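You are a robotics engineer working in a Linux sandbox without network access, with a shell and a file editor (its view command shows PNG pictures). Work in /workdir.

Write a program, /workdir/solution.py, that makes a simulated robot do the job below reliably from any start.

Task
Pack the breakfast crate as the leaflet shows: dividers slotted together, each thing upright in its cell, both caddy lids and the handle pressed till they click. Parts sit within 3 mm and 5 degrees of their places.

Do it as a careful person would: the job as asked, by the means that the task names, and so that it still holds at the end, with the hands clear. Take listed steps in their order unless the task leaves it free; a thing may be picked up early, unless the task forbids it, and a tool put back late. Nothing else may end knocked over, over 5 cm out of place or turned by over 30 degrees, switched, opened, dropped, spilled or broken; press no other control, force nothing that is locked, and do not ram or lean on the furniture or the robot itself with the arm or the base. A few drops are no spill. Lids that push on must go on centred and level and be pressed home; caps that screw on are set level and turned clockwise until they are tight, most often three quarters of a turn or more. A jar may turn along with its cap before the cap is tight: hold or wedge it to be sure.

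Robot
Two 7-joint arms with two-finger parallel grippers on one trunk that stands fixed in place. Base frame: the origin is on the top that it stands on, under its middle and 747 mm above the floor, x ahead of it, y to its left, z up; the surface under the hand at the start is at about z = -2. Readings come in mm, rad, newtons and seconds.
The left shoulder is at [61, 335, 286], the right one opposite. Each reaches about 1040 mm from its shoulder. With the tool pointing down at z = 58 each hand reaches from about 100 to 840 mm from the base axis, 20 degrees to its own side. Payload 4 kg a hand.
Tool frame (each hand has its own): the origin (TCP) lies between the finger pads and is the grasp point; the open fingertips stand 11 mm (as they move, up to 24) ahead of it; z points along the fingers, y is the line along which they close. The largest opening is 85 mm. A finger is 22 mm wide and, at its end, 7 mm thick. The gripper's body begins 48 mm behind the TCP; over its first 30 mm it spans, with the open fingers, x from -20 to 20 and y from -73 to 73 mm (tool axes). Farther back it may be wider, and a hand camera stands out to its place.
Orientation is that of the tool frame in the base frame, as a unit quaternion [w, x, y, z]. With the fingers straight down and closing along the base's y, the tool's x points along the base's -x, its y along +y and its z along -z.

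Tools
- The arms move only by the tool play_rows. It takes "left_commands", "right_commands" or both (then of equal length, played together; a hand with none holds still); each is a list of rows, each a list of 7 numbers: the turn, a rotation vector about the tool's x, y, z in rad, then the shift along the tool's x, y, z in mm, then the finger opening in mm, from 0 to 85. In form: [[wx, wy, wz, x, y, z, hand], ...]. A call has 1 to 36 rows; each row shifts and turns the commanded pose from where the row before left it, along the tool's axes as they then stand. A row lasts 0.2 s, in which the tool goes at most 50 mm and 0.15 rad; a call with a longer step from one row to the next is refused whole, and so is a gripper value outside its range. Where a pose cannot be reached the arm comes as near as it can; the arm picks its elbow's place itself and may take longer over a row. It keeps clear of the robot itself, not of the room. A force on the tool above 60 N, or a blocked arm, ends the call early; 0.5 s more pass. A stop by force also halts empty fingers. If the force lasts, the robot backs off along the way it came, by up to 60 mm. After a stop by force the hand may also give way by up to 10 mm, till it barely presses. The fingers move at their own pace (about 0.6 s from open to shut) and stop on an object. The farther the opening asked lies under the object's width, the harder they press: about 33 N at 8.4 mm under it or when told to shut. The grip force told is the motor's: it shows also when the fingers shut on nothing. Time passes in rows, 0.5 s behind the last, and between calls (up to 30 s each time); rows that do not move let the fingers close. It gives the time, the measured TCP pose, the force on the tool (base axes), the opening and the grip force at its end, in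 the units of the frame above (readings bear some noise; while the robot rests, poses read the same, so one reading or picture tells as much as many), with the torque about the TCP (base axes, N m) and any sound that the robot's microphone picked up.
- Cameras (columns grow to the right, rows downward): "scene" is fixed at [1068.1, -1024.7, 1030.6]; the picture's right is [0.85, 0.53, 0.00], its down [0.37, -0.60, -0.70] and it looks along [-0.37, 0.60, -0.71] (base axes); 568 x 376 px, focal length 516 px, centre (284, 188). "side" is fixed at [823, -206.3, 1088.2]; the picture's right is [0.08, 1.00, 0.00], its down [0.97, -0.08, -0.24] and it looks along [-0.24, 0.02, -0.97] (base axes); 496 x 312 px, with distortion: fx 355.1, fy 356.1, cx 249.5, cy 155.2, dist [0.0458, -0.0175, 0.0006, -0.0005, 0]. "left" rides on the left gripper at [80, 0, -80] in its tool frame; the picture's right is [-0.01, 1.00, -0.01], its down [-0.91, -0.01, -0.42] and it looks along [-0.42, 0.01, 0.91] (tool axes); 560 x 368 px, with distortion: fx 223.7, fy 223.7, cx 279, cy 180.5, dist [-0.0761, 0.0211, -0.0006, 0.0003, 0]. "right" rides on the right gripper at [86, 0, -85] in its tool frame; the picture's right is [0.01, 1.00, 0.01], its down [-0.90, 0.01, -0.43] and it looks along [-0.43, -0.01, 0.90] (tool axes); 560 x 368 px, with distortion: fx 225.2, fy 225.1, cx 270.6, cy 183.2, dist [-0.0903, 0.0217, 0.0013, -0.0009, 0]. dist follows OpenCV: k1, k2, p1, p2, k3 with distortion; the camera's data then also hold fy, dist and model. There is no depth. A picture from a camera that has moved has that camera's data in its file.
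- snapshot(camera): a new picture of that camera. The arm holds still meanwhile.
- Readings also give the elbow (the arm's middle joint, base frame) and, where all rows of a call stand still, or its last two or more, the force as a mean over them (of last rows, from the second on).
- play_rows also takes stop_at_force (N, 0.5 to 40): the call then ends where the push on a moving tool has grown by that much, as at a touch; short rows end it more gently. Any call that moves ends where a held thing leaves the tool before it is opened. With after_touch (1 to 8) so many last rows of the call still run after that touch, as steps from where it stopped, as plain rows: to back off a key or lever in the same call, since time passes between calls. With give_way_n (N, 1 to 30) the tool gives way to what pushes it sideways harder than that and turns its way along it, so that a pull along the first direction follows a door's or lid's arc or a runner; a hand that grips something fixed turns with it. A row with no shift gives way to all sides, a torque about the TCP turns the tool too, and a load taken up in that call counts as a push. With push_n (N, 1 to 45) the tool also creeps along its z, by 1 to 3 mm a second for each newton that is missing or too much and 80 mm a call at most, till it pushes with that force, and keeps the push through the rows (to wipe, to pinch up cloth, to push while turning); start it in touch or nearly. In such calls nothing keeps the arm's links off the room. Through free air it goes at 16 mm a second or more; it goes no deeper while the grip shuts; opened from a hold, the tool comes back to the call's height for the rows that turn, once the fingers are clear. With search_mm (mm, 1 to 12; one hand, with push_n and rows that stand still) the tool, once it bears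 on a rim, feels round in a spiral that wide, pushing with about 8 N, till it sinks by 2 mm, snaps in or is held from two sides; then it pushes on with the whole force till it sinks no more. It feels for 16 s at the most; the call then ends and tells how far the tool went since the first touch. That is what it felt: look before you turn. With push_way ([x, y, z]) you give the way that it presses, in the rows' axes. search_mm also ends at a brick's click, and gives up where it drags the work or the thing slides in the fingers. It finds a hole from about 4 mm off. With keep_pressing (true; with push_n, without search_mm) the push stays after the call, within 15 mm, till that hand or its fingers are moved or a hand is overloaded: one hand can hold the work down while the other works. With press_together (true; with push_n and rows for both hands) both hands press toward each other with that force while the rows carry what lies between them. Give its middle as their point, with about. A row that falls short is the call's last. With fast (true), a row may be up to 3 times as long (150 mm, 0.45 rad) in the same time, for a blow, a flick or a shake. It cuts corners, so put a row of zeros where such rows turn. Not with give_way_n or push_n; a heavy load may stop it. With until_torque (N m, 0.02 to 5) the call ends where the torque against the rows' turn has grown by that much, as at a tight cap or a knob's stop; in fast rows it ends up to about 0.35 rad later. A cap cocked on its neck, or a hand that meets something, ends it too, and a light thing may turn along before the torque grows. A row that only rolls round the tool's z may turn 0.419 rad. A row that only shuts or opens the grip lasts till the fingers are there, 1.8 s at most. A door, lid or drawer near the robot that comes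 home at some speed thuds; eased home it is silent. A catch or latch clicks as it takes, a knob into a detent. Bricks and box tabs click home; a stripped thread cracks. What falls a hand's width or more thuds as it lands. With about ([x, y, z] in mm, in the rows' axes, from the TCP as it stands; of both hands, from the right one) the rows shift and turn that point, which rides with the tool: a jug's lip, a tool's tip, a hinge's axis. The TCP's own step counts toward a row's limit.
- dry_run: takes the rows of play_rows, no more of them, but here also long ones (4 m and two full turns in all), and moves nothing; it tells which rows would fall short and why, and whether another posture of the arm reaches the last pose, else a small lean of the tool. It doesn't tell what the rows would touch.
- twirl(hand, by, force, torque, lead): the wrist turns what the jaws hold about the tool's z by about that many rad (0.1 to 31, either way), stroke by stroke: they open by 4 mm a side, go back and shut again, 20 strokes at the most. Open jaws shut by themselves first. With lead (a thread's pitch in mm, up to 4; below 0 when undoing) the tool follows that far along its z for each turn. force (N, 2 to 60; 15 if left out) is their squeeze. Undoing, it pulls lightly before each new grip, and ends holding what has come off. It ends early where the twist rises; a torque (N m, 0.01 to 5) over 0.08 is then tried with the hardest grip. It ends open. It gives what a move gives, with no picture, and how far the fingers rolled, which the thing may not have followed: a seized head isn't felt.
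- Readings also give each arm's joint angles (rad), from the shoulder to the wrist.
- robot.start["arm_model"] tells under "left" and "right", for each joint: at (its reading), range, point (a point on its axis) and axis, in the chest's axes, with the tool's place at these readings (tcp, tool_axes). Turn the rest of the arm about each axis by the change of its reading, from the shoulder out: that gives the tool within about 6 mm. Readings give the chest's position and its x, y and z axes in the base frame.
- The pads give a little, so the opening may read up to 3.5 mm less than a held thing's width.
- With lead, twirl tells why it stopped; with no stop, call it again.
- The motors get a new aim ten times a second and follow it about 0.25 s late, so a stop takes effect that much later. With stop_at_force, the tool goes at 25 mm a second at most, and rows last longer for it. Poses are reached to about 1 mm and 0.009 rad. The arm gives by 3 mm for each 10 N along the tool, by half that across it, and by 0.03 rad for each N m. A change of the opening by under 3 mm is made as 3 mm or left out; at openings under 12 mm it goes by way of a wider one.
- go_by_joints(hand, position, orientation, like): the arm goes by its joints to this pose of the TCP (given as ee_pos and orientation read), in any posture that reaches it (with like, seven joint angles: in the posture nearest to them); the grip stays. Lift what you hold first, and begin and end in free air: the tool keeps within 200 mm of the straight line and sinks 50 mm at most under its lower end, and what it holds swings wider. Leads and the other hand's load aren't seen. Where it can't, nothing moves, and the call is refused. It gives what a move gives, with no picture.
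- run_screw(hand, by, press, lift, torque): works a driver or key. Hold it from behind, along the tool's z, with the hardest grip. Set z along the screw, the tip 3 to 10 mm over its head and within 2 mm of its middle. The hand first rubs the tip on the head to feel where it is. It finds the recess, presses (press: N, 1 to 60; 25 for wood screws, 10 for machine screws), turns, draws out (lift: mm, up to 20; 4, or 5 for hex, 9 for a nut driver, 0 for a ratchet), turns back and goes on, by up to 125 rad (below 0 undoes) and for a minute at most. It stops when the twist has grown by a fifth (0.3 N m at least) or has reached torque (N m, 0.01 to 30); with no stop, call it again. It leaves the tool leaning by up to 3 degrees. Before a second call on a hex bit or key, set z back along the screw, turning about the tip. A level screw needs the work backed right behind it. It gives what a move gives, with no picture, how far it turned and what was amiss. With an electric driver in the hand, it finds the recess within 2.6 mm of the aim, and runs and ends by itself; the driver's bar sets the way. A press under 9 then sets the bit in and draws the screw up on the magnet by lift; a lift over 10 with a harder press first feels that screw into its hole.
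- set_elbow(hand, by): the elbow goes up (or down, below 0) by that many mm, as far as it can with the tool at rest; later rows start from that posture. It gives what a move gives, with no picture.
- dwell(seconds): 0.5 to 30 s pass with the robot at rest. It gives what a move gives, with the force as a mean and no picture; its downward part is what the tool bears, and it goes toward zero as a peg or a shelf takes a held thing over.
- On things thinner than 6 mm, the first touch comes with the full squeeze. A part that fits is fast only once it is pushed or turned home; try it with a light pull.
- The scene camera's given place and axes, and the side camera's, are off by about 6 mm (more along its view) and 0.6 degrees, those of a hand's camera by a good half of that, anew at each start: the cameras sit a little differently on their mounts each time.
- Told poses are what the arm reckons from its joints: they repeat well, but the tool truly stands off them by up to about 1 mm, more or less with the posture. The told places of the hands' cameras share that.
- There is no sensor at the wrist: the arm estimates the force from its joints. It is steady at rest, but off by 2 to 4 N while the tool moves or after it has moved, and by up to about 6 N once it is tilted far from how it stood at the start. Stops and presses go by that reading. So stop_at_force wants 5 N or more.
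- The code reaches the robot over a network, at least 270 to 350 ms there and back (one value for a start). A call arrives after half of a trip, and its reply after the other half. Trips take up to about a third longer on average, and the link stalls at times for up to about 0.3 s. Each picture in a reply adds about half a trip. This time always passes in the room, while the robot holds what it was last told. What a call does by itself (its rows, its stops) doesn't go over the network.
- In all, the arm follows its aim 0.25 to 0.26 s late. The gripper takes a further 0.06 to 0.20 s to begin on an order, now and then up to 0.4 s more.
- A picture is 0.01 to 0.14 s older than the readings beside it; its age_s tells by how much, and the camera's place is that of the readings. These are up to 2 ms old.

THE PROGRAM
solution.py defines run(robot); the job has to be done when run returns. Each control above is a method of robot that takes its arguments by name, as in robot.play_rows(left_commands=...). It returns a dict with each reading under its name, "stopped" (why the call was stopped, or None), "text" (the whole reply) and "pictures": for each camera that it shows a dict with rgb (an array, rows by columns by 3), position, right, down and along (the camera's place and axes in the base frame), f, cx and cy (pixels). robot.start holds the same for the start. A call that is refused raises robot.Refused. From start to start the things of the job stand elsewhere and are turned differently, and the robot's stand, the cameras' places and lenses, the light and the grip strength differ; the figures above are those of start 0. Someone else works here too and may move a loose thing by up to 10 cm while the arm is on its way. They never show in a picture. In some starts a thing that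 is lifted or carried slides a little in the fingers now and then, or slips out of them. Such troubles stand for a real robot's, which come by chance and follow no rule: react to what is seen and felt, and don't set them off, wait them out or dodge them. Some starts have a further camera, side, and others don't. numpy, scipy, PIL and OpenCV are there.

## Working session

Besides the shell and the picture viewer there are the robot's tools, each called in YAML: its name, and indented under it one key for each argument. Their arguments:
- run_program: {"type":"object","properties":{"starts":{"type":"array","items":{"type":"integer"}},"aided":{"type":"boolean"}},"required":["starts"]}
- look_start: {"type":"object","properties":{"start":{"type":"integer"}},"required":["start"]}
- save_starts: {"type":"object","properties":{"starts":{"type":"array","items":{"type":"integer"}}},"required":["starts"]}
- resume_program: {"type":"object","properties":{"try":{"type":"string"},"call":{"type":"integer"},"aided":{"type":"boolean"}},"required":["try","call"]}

Start 0 reads:
clock: 0.0
left_ee_pos: [536.7, 89.2, 276.9]
left_orientation: [0.0, -0.002, 1.0, -0.001]
left_ft_force: [0.0, -0.1, 0.0]
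left_wrist_torque: [0.01, 0.0, 0.0]
left_gripper_width: 85.1
left_grip_force: 0.0
left_joint angles: [0.202, 0.616, -0.506, 1.171, 0.286, 1.421, 2.468]
left_elbow: [297.0, 288.0, 631.0]
right_ee_pos: [471.9, -466.1, 285.3]
right_orientation: [0.0, -0.001, 1.0, 0.0]
right_ft_force: [0.5, -0.3, -0.2]
right_wrist_torque: [0.06, 0.06, 0.02]
right_gripper_width: 85.1
right_grip_force: 0.1
right_joint angles: [0.286, 0.396, 0.885, 1.566, -0.314, 1.328, -2.505]
right_elbow: [223.0, -290.0, 672.0]
chest position: [0.0, -0.0, 285.8]
chest axes: [[1.0, 0.0005, 0.0], [-0.0005, 1.0, 0.0], [0.0, 0.0, 1.0]]
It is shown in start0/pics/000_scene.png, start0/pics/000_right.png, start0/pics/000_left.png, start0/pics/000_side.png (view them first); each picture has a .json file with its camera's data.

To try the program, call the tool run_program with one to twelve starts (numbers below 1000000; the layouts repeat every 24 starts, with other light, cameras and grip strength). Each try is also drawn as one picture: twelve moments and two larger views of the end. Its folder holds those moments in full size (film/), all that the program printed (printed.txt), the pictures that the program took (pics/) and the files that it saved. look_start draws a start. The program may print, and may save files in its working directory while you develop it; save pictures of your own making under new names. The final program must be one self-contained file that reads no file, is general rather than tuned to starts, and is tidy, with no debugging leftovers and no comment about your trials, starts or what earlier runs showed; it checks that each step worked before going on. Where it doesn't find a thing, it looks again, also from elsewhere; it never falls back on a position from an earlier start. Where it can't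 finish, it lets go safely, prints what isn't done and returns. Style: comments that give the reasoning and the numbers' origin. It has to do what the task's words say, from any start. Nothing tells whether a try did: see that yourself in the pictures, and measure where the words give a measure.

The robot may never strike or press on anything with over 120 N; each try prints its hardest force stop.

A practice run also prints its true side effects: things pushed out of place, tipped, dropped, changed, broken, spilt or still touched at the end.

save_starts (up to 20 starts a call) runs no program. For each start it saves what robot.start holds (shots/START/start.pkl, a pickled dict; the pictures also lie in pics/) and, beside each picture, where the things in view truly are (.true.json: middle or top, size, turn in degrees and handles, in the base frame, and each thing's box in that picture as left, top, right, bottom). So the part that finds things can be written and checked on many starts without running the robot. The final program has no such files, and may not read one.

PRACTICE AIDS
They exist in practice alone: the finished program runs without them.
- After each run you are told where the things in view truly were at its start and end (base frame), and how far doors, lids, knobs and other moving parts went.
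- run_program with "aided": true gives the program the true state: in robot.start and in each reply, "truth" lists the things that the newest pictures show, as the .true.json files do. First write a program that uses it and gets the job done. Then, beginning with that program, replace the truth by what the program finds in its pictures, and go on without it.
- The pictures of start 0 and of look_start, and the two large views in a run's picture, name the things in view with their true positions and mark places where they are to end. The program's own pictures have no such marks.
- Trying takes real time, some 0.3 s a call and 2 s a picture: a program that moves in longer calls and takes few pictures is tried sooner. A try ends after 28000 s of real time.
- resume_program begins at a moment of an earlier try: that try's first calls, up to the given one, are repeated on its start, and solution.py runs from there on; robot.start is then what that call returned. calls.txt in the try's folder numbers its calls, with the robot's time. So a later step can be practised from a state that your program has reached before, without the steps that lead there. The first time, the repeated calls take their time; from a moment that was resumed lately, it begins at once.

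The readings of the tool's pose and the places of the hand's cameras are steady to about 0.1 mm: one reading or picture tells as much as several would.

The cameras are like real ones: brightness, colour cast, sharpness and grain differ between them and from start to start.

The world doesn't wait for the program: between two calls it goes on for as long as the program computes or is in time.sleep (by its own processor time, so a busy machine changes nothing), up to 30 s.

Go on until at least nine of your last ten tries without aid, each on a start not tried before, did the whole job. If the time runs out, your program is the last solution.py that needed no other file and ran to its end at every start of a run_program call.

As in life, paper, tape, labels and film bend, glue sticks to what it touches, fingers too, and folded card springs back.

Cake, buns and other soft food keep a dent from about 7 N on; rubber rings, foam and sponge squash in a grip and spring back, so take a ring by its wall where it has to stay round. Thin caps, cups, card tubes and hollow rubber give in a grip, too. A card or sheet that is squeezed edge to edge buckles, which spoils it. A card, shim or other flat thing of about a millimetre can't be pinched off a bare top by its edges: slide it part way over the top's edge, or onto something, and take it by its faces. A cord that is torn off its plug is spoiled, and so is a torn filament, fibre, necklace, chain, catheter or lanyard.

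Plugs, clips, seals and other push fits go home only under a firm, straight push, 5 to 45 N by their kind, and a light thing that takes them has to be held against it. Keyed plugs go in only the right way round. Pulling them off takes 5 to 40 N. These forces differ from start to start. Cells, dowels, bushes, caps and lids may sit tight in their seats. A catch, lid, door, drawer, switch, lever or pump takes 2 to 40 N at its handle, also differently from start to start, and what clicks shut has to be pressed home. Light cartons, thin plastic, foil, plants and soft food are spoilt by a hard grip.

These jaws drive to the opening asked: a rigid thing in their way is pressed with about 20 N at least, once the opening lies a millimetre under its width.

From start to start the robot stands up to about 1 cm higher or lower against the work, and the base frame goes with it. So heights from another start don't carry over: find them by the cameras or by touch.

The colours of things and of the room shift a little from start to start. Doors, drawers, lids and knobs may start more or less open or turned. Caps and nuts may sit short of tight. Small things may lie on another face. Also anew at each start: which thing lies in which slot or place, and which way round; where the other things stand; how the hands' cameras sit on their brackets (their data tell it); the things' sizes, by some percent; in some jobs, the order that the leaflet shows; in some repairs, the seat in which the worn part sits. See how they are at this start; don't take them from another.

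```bash
cd /workdir; ls -laR . | head -50; cat start0/pics/*.json; nproc; free -g
```

```text
.:
total 16
drwxr-xr-x  4 agent agent 4096 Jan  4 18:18 .
drwxr-xr-x 22 root  root  4096 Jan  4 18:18 ..
drwxr-xr-x  2 agent agent 4096 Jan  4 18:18 pics
drwxr-xr-x  3 agent agent 4096 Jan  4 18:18 start0

./pics:
total 8
drwxr-xr-x 2 agent agent 4096 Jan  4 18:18 .
drwxr-xr-x 4 agent agent 4096 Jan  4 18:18 ..

./start0:
total 12
drwxr-xr-x 3 agent agent 4096 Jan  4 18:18 .
drwxr-xr-x 4 agent agent 4096 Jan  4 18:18 ..
drwxr-xr-x 2 agent agent 4096 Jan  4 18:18 pics

./start0/pics:
total 1196
drwxr-xr-x 2 agent agent   4096 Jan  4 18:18 .
drwxr-xr-x 3 agent agent   4096 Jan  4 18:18 ..
-rw-r--r-- 1 agent agent    268 Jan  1  1970 000_left.json
-rw-r--r-- 1 agent agent 278816 Jan  1  1970 000_left.png
-rw-r--r-- 1 agent agent    277 Jan  1  1970 000_right.json
-rw-r--r-- 1 agent agent 305208 Jan  1  1970 000_right.png
-rw-r--r-- 1 agent agent    198 Jan  1  1970 000_scene.json
-rw-r--r-- 1 agent agent 358403 Jan  1  1970 000_scene.png
-rw-r--r-- 1 agent agent    274 Jan  1  1970 000_side.json
-rw-r--r-- 1 agent agent 246511 Jan  1  1970 000_side.png
{"position": [456.9, 88.3, 356.7], "right": [0.0025, 1.0, 0.011], "down": [0.9062, -0.007, 0.4227], "along": [0.4228, 0.0089, -0.9062], "f": 223.7, "cx": 279.0, "cy": 180.5, "fy": 223.7, "dist": [-0.0761, 0.0211, -0.0006, 0.0003, 0], "model": "radial", "age_s": 0.024}{"position": [385.5, -468.3, 370.3], "right": [-0.0068, 0.9999, -0.0087], "down": [0.9031, 0.0099, 0.4293], "along": [0.4294, -0.0049, -0.9031], "f": 225.2, "cx": 270.6, "cy": 183.2, "fy": 225.1, "dist": [-0.0903, 0.0217, 0.0013, -0.0009, 0], "model": "radial", "age_s": 0.048}{"position": [1068.1, -1024.7, 1030.6], "right": [0.8497, 0.5272, 0.0], "down": [0.3742, -0.6031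, -0.7044], "along": [-0.3714, 0.5986, -0.7098], "f": 516.5, "cx": 284.0, "cy": 188.0, "age_s": 0.043}{"position": [823.0, -206.3, 1088.2], "right": [0.0835, 0.9965, 0.0], "down": [0.9677, -0.0811, -0.2389], "along": [-0.2381, 0.0199, -0.971], "f": 355.1, "cx": 249.5, "cy": 155.2, "fy": 356.1, "dist": [0.0458, -0.0175, 0.0006, -0.0005, 0], "model": "radial", "age_s": 0.051}2
               total        used        free      shared  buff/cache   available
Mem:               3           0           3           0           0           3
Swap:              0           0           0
```

View /workdir/start0/pics/000_scene.png

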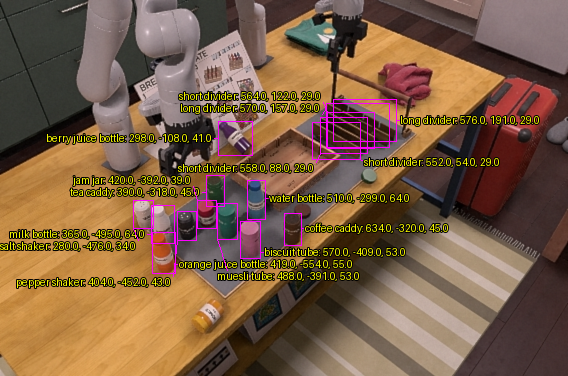

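View /workdir/start0/pics/000_right.png

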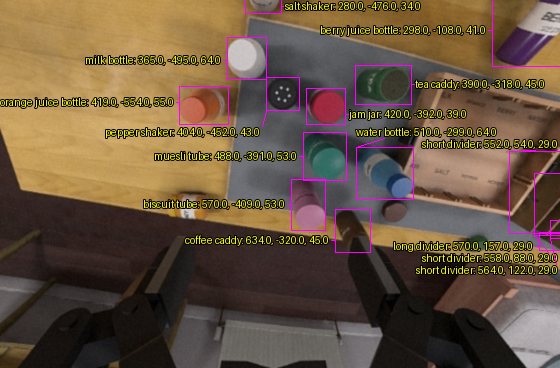

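View /workdir/start0/pics/000_left.png

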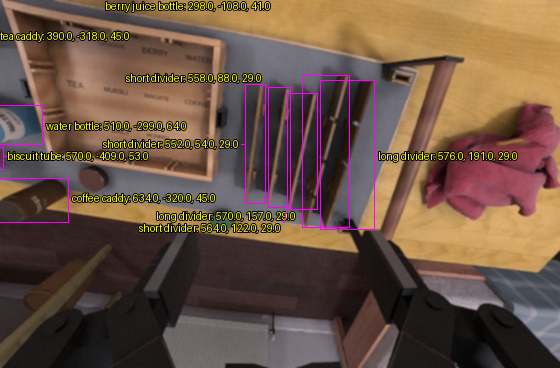

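View /workdir/start0/pics/000_side.png

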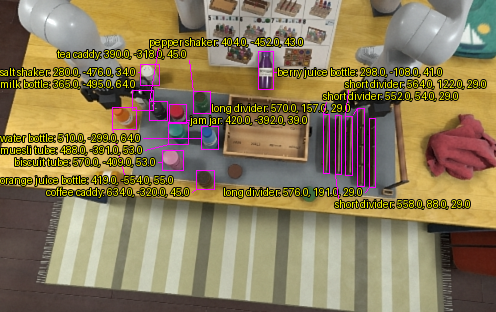

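save_starts:
  starts: [0,1,2,3,4,5,6,7,8,9,10,11]

```text
shots/0: start.pkl, pics/000_scene.true.json, pics/000_right.true.json, pics/000_left.true.json, pics/000_side.true.json
shots/1: start.pkl, pics/000_scene.true.json, pics/000_right.true.json, pics/000_left.true.json, pics/000_side.true.json
shots/2: start.pkl, pics/000_scene.true.json, pics/000_right.true.json, pics/000_left.true.json, pics/000_side.true.json
shots/3: start.pkl, pics/000_scene.true.json, pics/000_right.true.json, pics/000_left.true.json, pics/000_side.true.json
shots/4: start.pkl, pics/000_scene.true.json, pics/000_right.true.json, pics/000_left.true.json, pics/000_side.true.json
shots/5: start.pkl, pics/000_scene.true.json, pics/000_right.true.json, pics/000_left.true.json, pics/000_side.true.json
shots/6: start.pkl, pics/000_scene.true.json, pics/000_right.true.json, pics/000_left.true.json, pics/000_side.true.json
shots/7: start.pkl, pics/000_scene.true.json, pics/000_right.true.json, pics/000_left.true.json, pics/000_side.true.json
shots/8: start.pkl, pics/000_scene.true.json, pics/000_right.true.json, pics/000_left.true.json, pics/000_side.true.json
shots/9: start.pkl, pics/000_scene.true.json, pics/000_right.true.json, pics/000_left.true.json, pics/000_side.true.json
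shots/10: start.pkl, pics/000_scene.true.json, pics/000_right.true.json, pics/000_left.true.json, pics/000_side.true.json
shots/11: start.pkl, pics/000_scene.true.json, pics/000_right.true.json, pics/000_left.true.json, pics/000_side.true.json
```

```bash
cd /workdir; ls -la shots/0 shots/0/pics; cat shots/0/pics/000_side.true.json; echo; python3 -c "
import pickle
d=pickle.load(open('shots/0/start.pkl','rb'))
for k,v in d.items():
    if k=='pictures':
        for c,p in v.items():
            print(c,{a:(b.shape if a=='rgb' else b) for a,b in p.items()})
    else: print(k,v)
"; python3 -c "import cv2,scipy,numpy,sys;print(cv2.__version__,scipy.__version__,numpy.__version__,sys.version)"; pip list 2>/dev/null; which gcc g++; fc-list | head -30
```

```text
shots/0:
total 2304
drwxr-xr-x  3 agent agent    4096 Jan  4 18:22 .
drwxr-xr-x 14 agent agent    4096 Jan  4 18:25 ..
drwxr-xr-x  2 agent agent    4096 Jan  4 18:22 pics
-rw-r--r--  1 agent agent 2346846 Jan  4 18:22 start.pkl

shots/0/pics:
total 1168
drwxr-xr-x 2 agent agent   4096 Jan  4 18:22 .
drwxr-xr-x 3 agent agent   4096 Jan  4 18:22 ..
-rw-r--r-- 1 agent agent    268 Jan  1  1970 000_left.json
-rw-r--r-- 1 agent agent 271908 Jan  1  1970 000_left.png
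-rw-r--r-- 1 agent agent   2539 Jan  1  1970 000_left.true.json
-rw-r--r-- 1 agent agent    277 Jan  1  1970 000_right.json
-rw-r--r-- 1 agent agent 292926 Jan  1  1970 000_right.png
-rw-r--r-- 1 agent agent   2691 Jan  1  1970 000_right.true.json
-rw-r--r-- 1 agent agent    198 Jan  1  1970 000_scene.json
-rw-r--r-- 1 agent agent 348221 Jan  1  1970 000_scene.png
-rw-r--r-- 1 agent agent   2727 Jan  1  1970 000_scene.true.json
-rw-r--r-- 1 agent agent    274 Jan  1  1970 000_side.json
-rw-r--r-- 1 agent agent 232027 Jan  1  1970 000_side.png
-rw-r--r-- 1 agent agent   2722 Jan  1  1970 000_side.true.json
{"time_s": 0.0, "things": [{"name": "long divider", "centre": [570.0, 157.0, 29.0], "size": [236.0, 4.0, 44.0], "yaw": -10.0, "tilt": 0, "foot_top_z": [7.0, 51.0], "box": [357, 108, 364, 186]}, {"name": "long divider", "centre": [576.0, 191.0, 29.0], "size": [236.0, 4.0, 44.0], "yaw": -10.0, "tilt": 0, "foot_top_z": [7.0, 51.0], "box": [369, 118, 375, 187]}, {"name": "short divider", "centre": [552.0, 54.0, 29.0], "size": [176.0, 4.0, 44.0], "yaw": -10.0, "tilt": 0, "foot_top_z": [7.0, 51.0], "box": [323, 114, 329, 173]}, {"name": "short divider", "centre": [558.0, 88.0, 29.0], "size": [176.0, 4.0, 44.0], "yaw": 171.0, "tilt": 0, "foot_top_z": [7.0, 51.0], "box": [335, 115, 341, 174]}, {"name": "short divider", "centre": [564.0, 122.0, 29.0], "size": [176.0, 4.0, 44.0], "yaw": -10.0, "tilt": 0, "foot_top_z": [7.0, 51.0], "box": [345, 116, 352, 175]}, {"name": "milk bottle", "centre": [365.0, -495.0, 64.0], "size": [43.0, 43.0, 114.0], "yaw": -130.0, "tilt": 0, "foot_top_z": [7.0, 121.0], "box": [132, 90, 153, 110]}, {"name": "orange juice bottle", "centre": [419.0, -554.0, 55.0], "size": [43.0, 43.0, 114.0], "yaw": 150.0, "tilt": 0, "foot_top_z": [-2.0, 112.0], "box": [112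, 107, 136, 129]}, {"name": "berry juice bottle", "centre": [298.0, -108.0, 41.0], "size": [43.0, 43.0, 114.0], "yaw": -101.0, "tilt": 64, "foot_top_z": [-7.0, 88.0], "box": [258, 51, 273, 89]}, {"name": "water bottle", "centre": [510.0, -299.0, 64.0], "size": [43.0, 43.0, 114.0], "yaw": -157.0, "tilt": 0, "foot_top_z": [7.0, 121.0], "box": [201, 126, 218, 149]}, {"name": "tea caddy", "centre": [390.0, -318.0, 45.0], "size": [43.0, 43.0, 77.0], "yaw": 125.0, "tilt": 0, "foot_top_z": [7.0, 84.0], "box": [193, 91, 210, 113]}, {"name": "muesli tube", "centre": [488.0, -391.0, 53.0], "size": [43.0, 43.0, 92.0], "yaw": 110.0, "tilt": 0, "foot_top_z": [7.0, 98.0], "box": [168, 122, 188, 144]}, {"name": "biscuit tube", "centre": [570.0, -409.0, 53.0], "size": [43.0, 43.0, 92.0], "yaw": -65.0, "tilt": 0, "foot_top_z": [7.0, 98.0], "box": [162, 150, 183, 170]}, {"name": "coffee caddy", "centre": [634.0, -320.0, 45.0], "size": [43.0, 43.0, 77.0], "yaw": 170.0, "tilt": 0, "foot_top_z": [7.0, 84.0], "box": [196, 170, 214, 189]}, {"name": "jam jar", "centre": [420.0, -392.0, 39.0], "size": [43.0, 43.0, 65.0], "yaw": 179.0, "tilt": 0, "foot_top_z": [7.0, 72.0], "box": [169, 104, 186, 123]}, {"name": "salt shaker", "centre": [280.0, -476.0, 34.0], "size": [41.0, 41.0, 72.0], "yaw": 83.0, "tilt": 0, "foot_top_z": [-2.0, 70.0], "box": [140, 64, 159, 85]}, {"name": "pepper shaker", "centre": [404.0, -452.0, 43.0], "size": [41.0, 41.0, 72.0], "yaw": -162.0, "tilt": 0, "foot_top_z": [7.0, 79.0], "box": [149, 101, 167, 120]}]}
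stopped None
text clock: 0.0
left_ee_pos: [536.7, 89.2, 276.9]
left_orientation: [0.0, -0.002, 1.0, -0.001]
left_ft_force: [0.0, -0.1, 0.0]
left_wrist_torque: [0.01, 0.0, 0.0]
left_gripper_width: 85.1
left_grip_force: 0.0
left_joint angles: [0.202, 0.616, -0.506, 1.171, 0.286, 1.421, 2.468]
left_elbow: [297.0, 288.0, 631.0]
right_ee_pos: [471.9, -466.1, 285.3]
right_orientation: [0.0, -0.001, 1.0, 0.0]
right_ft_force: [0.5, -0.3, -0.2]
right_wrist_torque: [0.06, 0.06, 0.02]
right_gripper_width: 85.1
right_grip_force: 0.1
right_joint angles: [0.286, 0.396, 0.885, 1.566, -0.314, 1.328, -2.505]
right_elbow: [223.0, -290.0, 672.0]
chest position: [0.0, -0.0, 285.8]
chest axes: [[1.0, 0.0005, 0.0], [-0.0005, 1.0, 0.0], [0.0, 0.0, 1.0]]
clock 0.0
left_ee_pos [536.7, 89.2, 276.9]
left_orientation [0.0, -0.002, 1.0, -0.001]
left_ft_force [0.0, -0.1, 0.0]
left_wrist_torque [0.01, 0.0, 0.0]
left_gripper_width 85.1
left_grip_force 0.0
left_joint angles [0.202, 0.616, -0.506, 1.171, 0.286, 1.421, 2.468]
left_elbow [297.0, 288.0, 631.0]
right_ee_pos [471.9, -466.1, 285.3]
right_orientation [0.0, -0.001, 1.0, 0.0]
right_ft_force [0.5, -0.3, -0.2]
right_wrist_torque [0.06, 0.06, 0.02]
right_gripper_width 85.1
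right_grip_force 0.1
right_joint angles [0.286, 0.396, 0.885, 1.566, -0.314, 1.328, -2.505]
right_elbow [223.0, -290.0, 672.0]
chest position [0.0, -0.0, 285.8]
chest axes [[1.0, 0.0005, 0.0], [-0.0005, 1.0, 0.0], [0.0, 0.0, 1.0]]
scene {'position': array([ 1068.1, -1024.7,  1030.6]), 'right': array([0.8497, 0.5272, 0.    ]), 'down': array([ 0.3742, -0.6031, -0.7044]), 'along': array([-0.3714,  0.5986, -0.7098]), 'f': 516.5, 'cx': 284.0, 'cy': 188.0, 'age_s': 0.043, 'rgb': (376, 568, 3)}
right {'position': array([ 385.5, -468.3,  370.3]), 'right': array([-0.0068,  0.9999, -0.0087]), 'down': array([0.9031, 0.0099, 0.4293]), 'along': array([ 0.4294, -0.0049, -0.9031]), 'f': 225.2, 'cx': 270.6, 'cy': 183.2, 'fy': 225.1, 'dist': array([-0.0903,  0.0217,  0.0013, -0.0009,  0.    ]), 'model': 'radial', 'age_s': 0.048, 'rgb': (368, 560, 3)}
left {'position': array([456.9,  88.3, 356.7]), 'right': array([0.0025, 1.    , 0.011 ]), 'down': array([ 0.9062, -0.007 ,  0.4227]), 'along': array([ 0.4228,  0.0089, -0.9062]), 'f': 223.7, 'cx': 279.0, 'cy': 180.5, 'fy': 223.7, 'dist': array([-0.0761,  0.0211, -0.0006,  0.0003,  0.    ]), 'model': 'radial', 'age_s': 0.024, 'rgb': (368, 560, 3)}
side {'position': array([ 823. , -206.3, 1088.2]), 'right': array([0.0835, 0.9965, 0.    ]), 'down': array([ 0.9677, -0.0811, -0.2389]), 'along': array([-0.2381,  0.0199, -0.971 ]), 'f': 355.1, 'cx': 249.5, 'cy': 155.2, 'fy': 356.1, 'dist': array([ 0.0458, -0.0175,  0.0006, -0.0005,  0.    ]), 'model': 'radial', 'age_s': 0.051, 'rgb': (312, 496, 3)}
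arm_model {'left': {'at': [0.20159, 0.61628, -0.50667, 1.17112, 0.28588, 1.42122, 2.46842], 'range': [[-3.05433, 3.05433], [-2.19911, 2.19911], [-3.05433, 3.05433], [0.03491, 2.53073], [-3.05433, 3.05433], [-2.04204, 2.04204], [-3.05433, 3.05433]], 'point': [[60.0, 330.0, -128.3], [61.1, 335.3, 0.0], [181.5, 317.2, 171.7], [297.0, 287.9, 345.2], [454.9, 154.8, 316.2], [536.9, 89.6, 300.5], [536.8, 89.1, 133.0]], 'axis': [[0.0, 0.0, -1.0], [0.2002, 0.9797, 0.0], [0.5663, -0.1157, 0.8161], [0.5631, 0.7773, -0.2805], [0.7748, -0.6146, -0.1479], [0.6213, 0.7836, -0.0016], [-0.0001, -0.0019, -1.0]], 'slides': [False, False, False, False, False, False, False], 'tcp': [536.7, 88.8, -9.0], 'tool_axes': [[-1.0, -0.0029, 0.0001], [-0.0029, 1.0, -0.0019], [-0.0001, -0.0019, -1.0]]}, 'right': {'at': [0.28641, 0.39671, 0.88558, 1.56521, -0.31364, 1.32837, -2.50367], 'range': [[-3.05433, 3.05433], [-2.19911, 2.19911], [-3.05433, 3.05433], [0.03491, 2.53073], [-3.05433, 3.05433], [-2.04204, 2.04204], [-3.05433, 3.05433]], 'point': [[60.0, -330.0, -128.3], [61.5, -335.2, 0.0], [141.3, -318.3, 194.1], [222.5, -290.2, 386.2], [388.5, -405.3, 334.4], [471.3, -466.3, 309.1], [471.5, -466.2, 141.6]], 'axis': [[0.0, 0.0, 1.0], [-0.2825, 0.9593, 0.0], [-0.3707, -0.1092, -0.9223], [0.5063, 0.8088, -0.2992], [-0.7807, 0.5772, 0.2393], [0.5946, 0.804, 0.0004], [-0.0009, 0.0001, 1.0]], 'slides': [False, False, False, False, False, False, False], 'tcp': [471.6, -466.2, -0.4], 'tool_axes': [[-1.0, -0.0011, -0.0008], [-0.0011, 1.0, -0.0001], [0.0009, -0.0001, -1.0]]}}
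4.12.0 1.16.1 2.3.5 3.13.15 (main, Aug  5 2026, 12:25:43) [GCC 15.3.0]which: no gcc in (/usr/local/sbin:/usr/local/bin:/usr/sbin:/usr/bin:/sbin:/bin)
which: no g++ in (/usr/local/sbin:/usr/local/bin:/usr/sbin:/usr/bin:/sbin:/bin)
bash: fc-list: command not found
```

save_starts:
  starts: [12,13,14,15,16,17,18,19,20,21,22,23,24,25,26,27,48,49,72,73]

```text
shots/12: start.pkl, pics/000_scene.true.json, pics/000_right.true.json, pics/000_left.true.json, pics/000_side.true.json
shots/13: start.pkl, pics/000_scene.true.json, pics/000_right.true.json, pics/000_left.true.json, pics/000_side.true.json
shots/14: start.pkl, pics/000_scene.true.json, pics/000_right.true.json, pics/000_left.true.json, pics/000_side.true.json
shots/15: start.pkl, pics/000_scene.true.json, pics/000_right.true.json, pics/000_left.true.json, pics/000_side.true.json
shots/16: start.pkl, pics/000_scene.true.json, pics/000_right.true.json, pics/000_left.true.json, pics/000_side.true.json
shots/17: start.pkl, pics/000_scene.true.json, pics/000_right.true.json, pics/000_left.true.json, pics/000_side.true.json
shots/18: start.pkl, pics/000_scene.true.json, pics/000_right.true.json, pics/000_left.true.json, pics/000_side.true.json
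shots/19: start.pkl, pics/000_scene.true.json, pics/000_right.true.json, pics/000_left.true.json, pics/000_side.true.json
shots/20: start.pkl, pics/000_scene.true.json, pics/000_right.true.json, pics/000_left.true.json, pics/000_side.true.json
shots/21: start.pkl, pics/000_scene.true.json, pics/000_right.true.json, pics/000_left.true.json, pics/000_side.true.json
shots/22: start.pkl, pics/000_scene.true.json, pics/000_right.true.json, pics/000_left.true.json, pics/000_side.true.json
shots/23: start.pkl, pics/000_scene.true.json, pics/000_right.true.json, pics/000_left.true.json, pics/000_side.true.json
shots/24: start.pkl, pics/000_scene.true.json, pics/000_right.true.json, pics/000_left.true.json, pics/000_side.true.json
shots/25: start.pkl, pics/000_scene.true.json, pics/000_right.true.json, pics/000_left.true.json, pics/000_side.true.json
shots/26: start.pkl, pics/000_scene.true.json, pics/000_right.true.json, pics/000_left.true.json, pics/000_side.true.json
shots/27: start.pkl, pics/000_scene.true.json, pics/000_right.true.json, pics/000_left.true.json, pics/000_side.true.json
shots/48: start.pkl, pics/000_scene.true.json, pics/000_right.true.json, pics/000_left.true.json, pics/000_side.true.json
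shots/49: start.pkl, pics/000_scene.true.json, pics/000_right.true.json, pics/000_left.true.json, pics/000_side.true.json
shots/72: start.pkl, pics/000_scene.true.json, pics/000_right.true.json, pics/000_left.true.json, pics/000_side.true.json
shots/73: start.pkl, pics/000_scene.true.json, pics/000_right.true.json, pics/000_left.true.json, pics/000_side.true.json
```

```bash
cd /workdir; mkdir -p v; cat > mont.py <<'EOF'
import sys, cv2, numpy as np
def mont(files, cols, scale, out, crop=None):
    ims=[]
    for f in files:
        im=cv2.imread(f) if isinstance(f,str) else f
        if crop: im=im[crop[1]:crop[3],crop[0]:crop[2]]
        ims.append(cv2.resize(im,None,fx=scale,fy=scale,interpolation=cv2.INTER_CUBIC))
    h=max(i.shape[0] for i in ims); w=max(i.shape[1] for i in ims)
    rows=(len(ims)+cols-1)//cols
    M=np.zeros((rows*h,cols*w,3),np.uint8)
    for k,i in enumerate(ims):
        if i.ndim==2: i=cv2.cvtColor(i,cv2.COLOR_GRAY2BGR)
        M[(k//cols)*h:(k//cols)*h+i.shape[0],(k%cols)*w:(k%cols)*w+i.shape[1]]=i
    cv2.imwrite(out,M)
if __name__=='__main__':
    mont(sys.argv[4:],int(sys.argv[2]),float(sys.argv[3]),sys.argv[1])
EOF
python3 mont.py v/a.png 2 1.7 shots/0/pics/000_{scene,side,left,right}.png
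python3 mont.py v/b.png 3 1.2 shots/{1,2,3,4,5,6,7,8,9}/pics/000_side.png
python3 -c "
import pickle
for s in list(range(28))+[48,49,72,73]:
    d=pickle.load(open(f'shots/{s}/start.pkl','rb'))
    print(s,d['left_ee_pos'],d['right_ee_pos'],{c:(p['rgb'].shape[:2],p['f']) for c,p in d['pictures'].items()}, d['pictures']['scene']['position'],d['pictures']['side']['position'])
"
```

```text
0 [536.7, 89.2, 276.9] [471.9, -466.1, 285.3] {'scene': ((376, 568), 516.5), 'right': ((368, 560), 225.2), 'left': ((368, 560), 223.7), 'side': ((312, 496), 355.1)} [ 1068.1 -1024.7  1030.6] [ 823.  -206.3 1088.2]
1 [439.5, 135.1, 339.6] [446.2, -310.8, 274.4] {'scene': ((376, 568), 370.6), 'right': ((368, 560), 230.7), 'left': ((368, 560), 239.7), 'side': ((312, 496), 416.3)} [ 897.2 -548.5  845.8] [ 904.     4.3 1375.9]
2 [538.7, 72.5, 301.6] [425.0, -394.7, 276.3] {'scene': ((376, 568), 388.9), 'right': ((368, 560), 221.1), 'left': ((368, 560), 201.7), 'side': ((312, 496), 424.7)} [ 900.3 -629.9  811. ] [ 904.6 -246.9 1377.4]
3 [401.3, 224.3, 320.9] [447.0, -105.8, 273.4] {'scene': ((376, 568), 516.5), 'right': ((368, 560), 214.4), 'left': ((368, 560), 265.2), 'side': ((312, 496), 328.8)} [1180.6 -504.4 1168.1] [ 761.4  403.7 1060.4]
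4 [409.1, 209.8, 339.9] [447.2, -106.6, 295.4] {'scene': ((376, 568), 372.6), 'right': ((368, 560), 225.0), 'left': ((368, 560), 243.2), 'side': ((312, 496), 416.3)} [938.9 619.  799.7] [1008.5  224.5 1344.4]
5 [425.1, 175.3, 341.3] [435.6, -146.5, 265.9] {'scene': ((376, 568), 516.5), 'right': ((368, 560), 258.5), 'left': ((368, 560), 223.6), 'side': ((312, 496), 372.8)} [1598.   325.   829.6] [ 779.2 -280.4 1062.6]
6 [450.2, 361.3, 276.0] [457.9, -40.2, 265.5] {'scene': ((376, 568), 371.5), 'right': ((368, 560), 198.1), 'left': ((368, 560), 200.8), 'side': ((312, 496), 392.4)} [ 994.1 -518.1  722.5] [ 799.3  196.7 1042.4]
7 [434.2, 151.4, 289.6] [464.0, -282.9, 311.3] {'scene': ((376, 568), 384.8), 'right': ((368, 560), 237.2), 'left': ((368, 560), 222.7), 'side': ((312, 496), 416.3)} [ 835.1 -512.3  899.9] [1053.   -38.7 1330.5]
8 [494.9, 224.2, 257.4] [436.0, -146.8, 311.3] {'scene': ((376, 568), 449.6), 'right': ((368, 560), 228.5), 'left': ((368, 560), 210.6), 'side': ((312, 496), 433.2)} [1027.1  577.5  708.9] [ 896.2  -85.2 1015.7]
9 [428.5, 167.2, 294.9] [424.8, -176.0, 327.5] {'scene': ((376, 568), 509.5), 'right': ((368, 560), 250.3), 'left': ((368, 560), 256.0), 'side': ((312, 496), 356.0)} [1016.  -732.1  750.8] [ 809.8   -5.9 1105.1]
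10 [451.0, 303.8, 328.7] [535.7, -91.5, 270.8] {'scene': ((376, 568), 435.5), 'right': ((368, 560), 235.6), 'left': ((368, 560), 231.2), 'side': ((312, 496), 368.0)} [1179.7 -348.4  730.4] [ 797.8  262.3 1088. ]
11 [361.7, 103.7, 354.1] [412.7, -202.5, 340.3] {'scene': ((376, 568), 412.2), 'right': ((368, 560), 271.5), 'left': ((368, 560), 226.7), 'side': ((312, 496), 346.6)} [1017.   557.2  787.1] [ 834.8  -85.1 1096.4]
12 [485.6, 243.9, 297.0] [429.3, -165.0, 274.3] {'scene': ((376, 568), 321.4), 'right': ((368, 560), 255.6), 'left': ((368, 560), 225.8), 'side': ((312, 496), 429.0)} [1012.3  178.3  953.3] [ 840.6 -239.9 1416.1]
13 [461.9, 286.2, 294.0] [363.8, -98.2, 340.6] {'scene': ((376, 568), 516.5), 'right': ((368, 560), 270.7), 'left': ((368, 560), 208.5), 'side': ((312, 496), 420.5)} [  982.  -1204.5  1160.4] [ 723.6   -4.5 1050.6]
14 [484.4, 247.0, 291.6] [423.4, -180.0, 337.0] {'scene': ((376, 568), 364.1), 'right': ((368, 560), 211.1), 'left': ((368, 560), 214.8), 'side': ((312, 496), 314.9)} [ 896.  -568.1  801.3] [ 674.    46.8 1084. ]
15 [499.7, 308.2, 346.7] [432.0, -157.9, 345.8] {'scene': ((376, 568), 516.5), 'right': ((368, 560), 257.2), 'left': ((368, 560), 244.2), 'side': ((312, 496), 307.7)} [1440.4  311.3 1004.1] [ 807.3   45.8 1058. ]
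16 [433.9, 152.4, 255.8] [435.0, -149.0, 328.0] {'scene': ((376, 568), 410.6), 'right': ((368, 560), 226.0), 'left': ((368, 560), 228.1), 'side': ((312, 496), 313.7)} [1016.4 -668.1  688.8] [ 734.9  197.2 1089.5]
17 [398.4, 228.5, 296.8] [441.0, -130.7, 280.6] {'scene': ((376, 568), 397.9), 'right': ((368, 560), 232.9), 'left': ((368, 560), 199.3), 'side': ((312, 496), 388.5)} [548.2 650.2 925.6] [ 911.   152.8 1100.5]
18 [443.8, 120.4, 303.0] [475.3, -263.9, 258.5] {'scene': ((376, 568), 420.3), 'right': ((368, 560), 249.2), 'left': ((368, 560), 267.1), 'side': ((312, 496), 433.2)} [1056.9  469.8  717.6] [ 921.8  218.3 1344.1]
19 [476.7, 260.7, 292.3] [449.6, -97.8, 265.3] {'scene': ((376, 568), 384.1), 'right': ((368, 560), 262.3), 'left': ((368, 560), 248.0), 'side': ((312, 496), 345.6)} [ 826.8 -711.4  675.4] [ 741.3  109.9 1077.7]
20 [425.6, 175.0, 296.0] [488.3, -238.4, 262.2] {'scene': ((376, 568), 377.4), 'right': ((368, 560), 261.4), 'left': ((368, 560), 249.1), 'side': ((312, 496), 413.7)} [709.4 778.3 706.7] [ 693.2   57.6 1146.3]
21 [429.8, 163.3, 263.1] [484.3, -245.6, 295.8] {'scene': ((376, 568), 516.5), 'right': ((368, 560), 226.1), 'left': ((368, 560), 241.9), 'side': ((312, 496), 371.0)} [1551.   641.4 1303.6] [ 762.  -118.9 1061.7]
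22 [417.5, 193.3, 335.5] [471.8, -271.4, 297.6] {'scene': ((376, 568), 516.5), 'right': ((368, 560), 246.2), 'left': ((368, 560), 210.0), 'side': ((312, 496), 424.7)} [1295.8 -842.8  902.4] [ 887.9  -18.3 1074.2]
23 [499.5, 214.1, 294.2] [433.1, -155.0, 285.4] {'scene': ((376, 568), 416.5), 'right': ((368, 560), 209.5), 'left': ((368, 560), 245.1), 'side': ((312, 496), 433.2)} [1054.  -589.9  670.7] [ 686.7  209.2 1448.8]
24 [460.4, 6.1, 359.7] [476.0, -459.9, 331.4] {'scene': ((376, 568), 386.2), 'right': ((368, 560), 248.9), 'left': ((368, 560), 210.3), 'side': ((312, 496), 316.2)} [ 942.8 -879.3  700.7] [ 697.5 -232.  1114.3]
25 [439.6, 134.5, 292.6] [411.8, -204.3, 337.5] {'scene': ((376, 568), 413.3), 'right': ((368, 560), 241.7), 'left': ((368, 560), 230.2), 'side': ((312, 496), 424.7)} [1053.7 -500.2  770.9] [ 908.6 -362.  1337.2]
26 [542.9, 28.8, 309.0] [530.8, -389.2, 299.3] {'scene': ((376, 568), 348.9), 'right': ((368, 560), 240.8), 'left': ((368, 560), 242.4), 'side': ((312, 496), 416.3)} [955.7 401.3 829.5] [ 963.5 -323.8 1344. ]
27 [513.1, 361.2, 275.2] [368.4, -77.2, 354.5] {'scene': ((376, 568), 516.5), 'right': ((368, 560), 207.3), 'left': ((368, 560), 224.4), 'side': ((312, 496), 416.3)} [1184.5 -406.4 1220. ] [ 946.2  202.1 1424.7]
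48 [451.1, 90.6, 313.6] [504.0, -510.1, 251.0] {'scene': ((376, 568), 464.4), 'right': ((368, 560), 251.1), 'left': ((368, 560), 215.7), 'side': ((312, 496), 321.7)} [1087.   346.9  744.6] [ 743.8  -12.2 1089. ]
49 [451.6, 86.9, 330.5] [483.2, -248.1, 283.6] {'scene': ((376, 568), 414.5), 'right': ((368, 560), 197.6), 'left': ((368, 560), 223.9), 'side': ((312, 496), 405.8)} [ 919.6 -746.2  618.1] [ 856.8  -66.7 1023.7]
72 [450.8, 88.9, 300.1] [545.5, -390.8, 283.0] {'scene': ((376, 568), 516.5), 'right': ((368, 560), 217.3), 'left': ((368, 560), 246.2), 'side': ((312, 496), 324.3)} [ 1150.9 -1056.7   939.7] [ 798.3   44.3 1063. ]
73 [452.4, 83.3, 339.8] [481.3, -253.8, 270.3] {'scene': ((376, 568), 369.3), 'right': ((368, 560), 223.1), 'left': ((368, 560), 200.8), 'side': ((312, 496), 357.2)} [931.  566.7 692.6] [ 634.7   32.6 1426.3]
```

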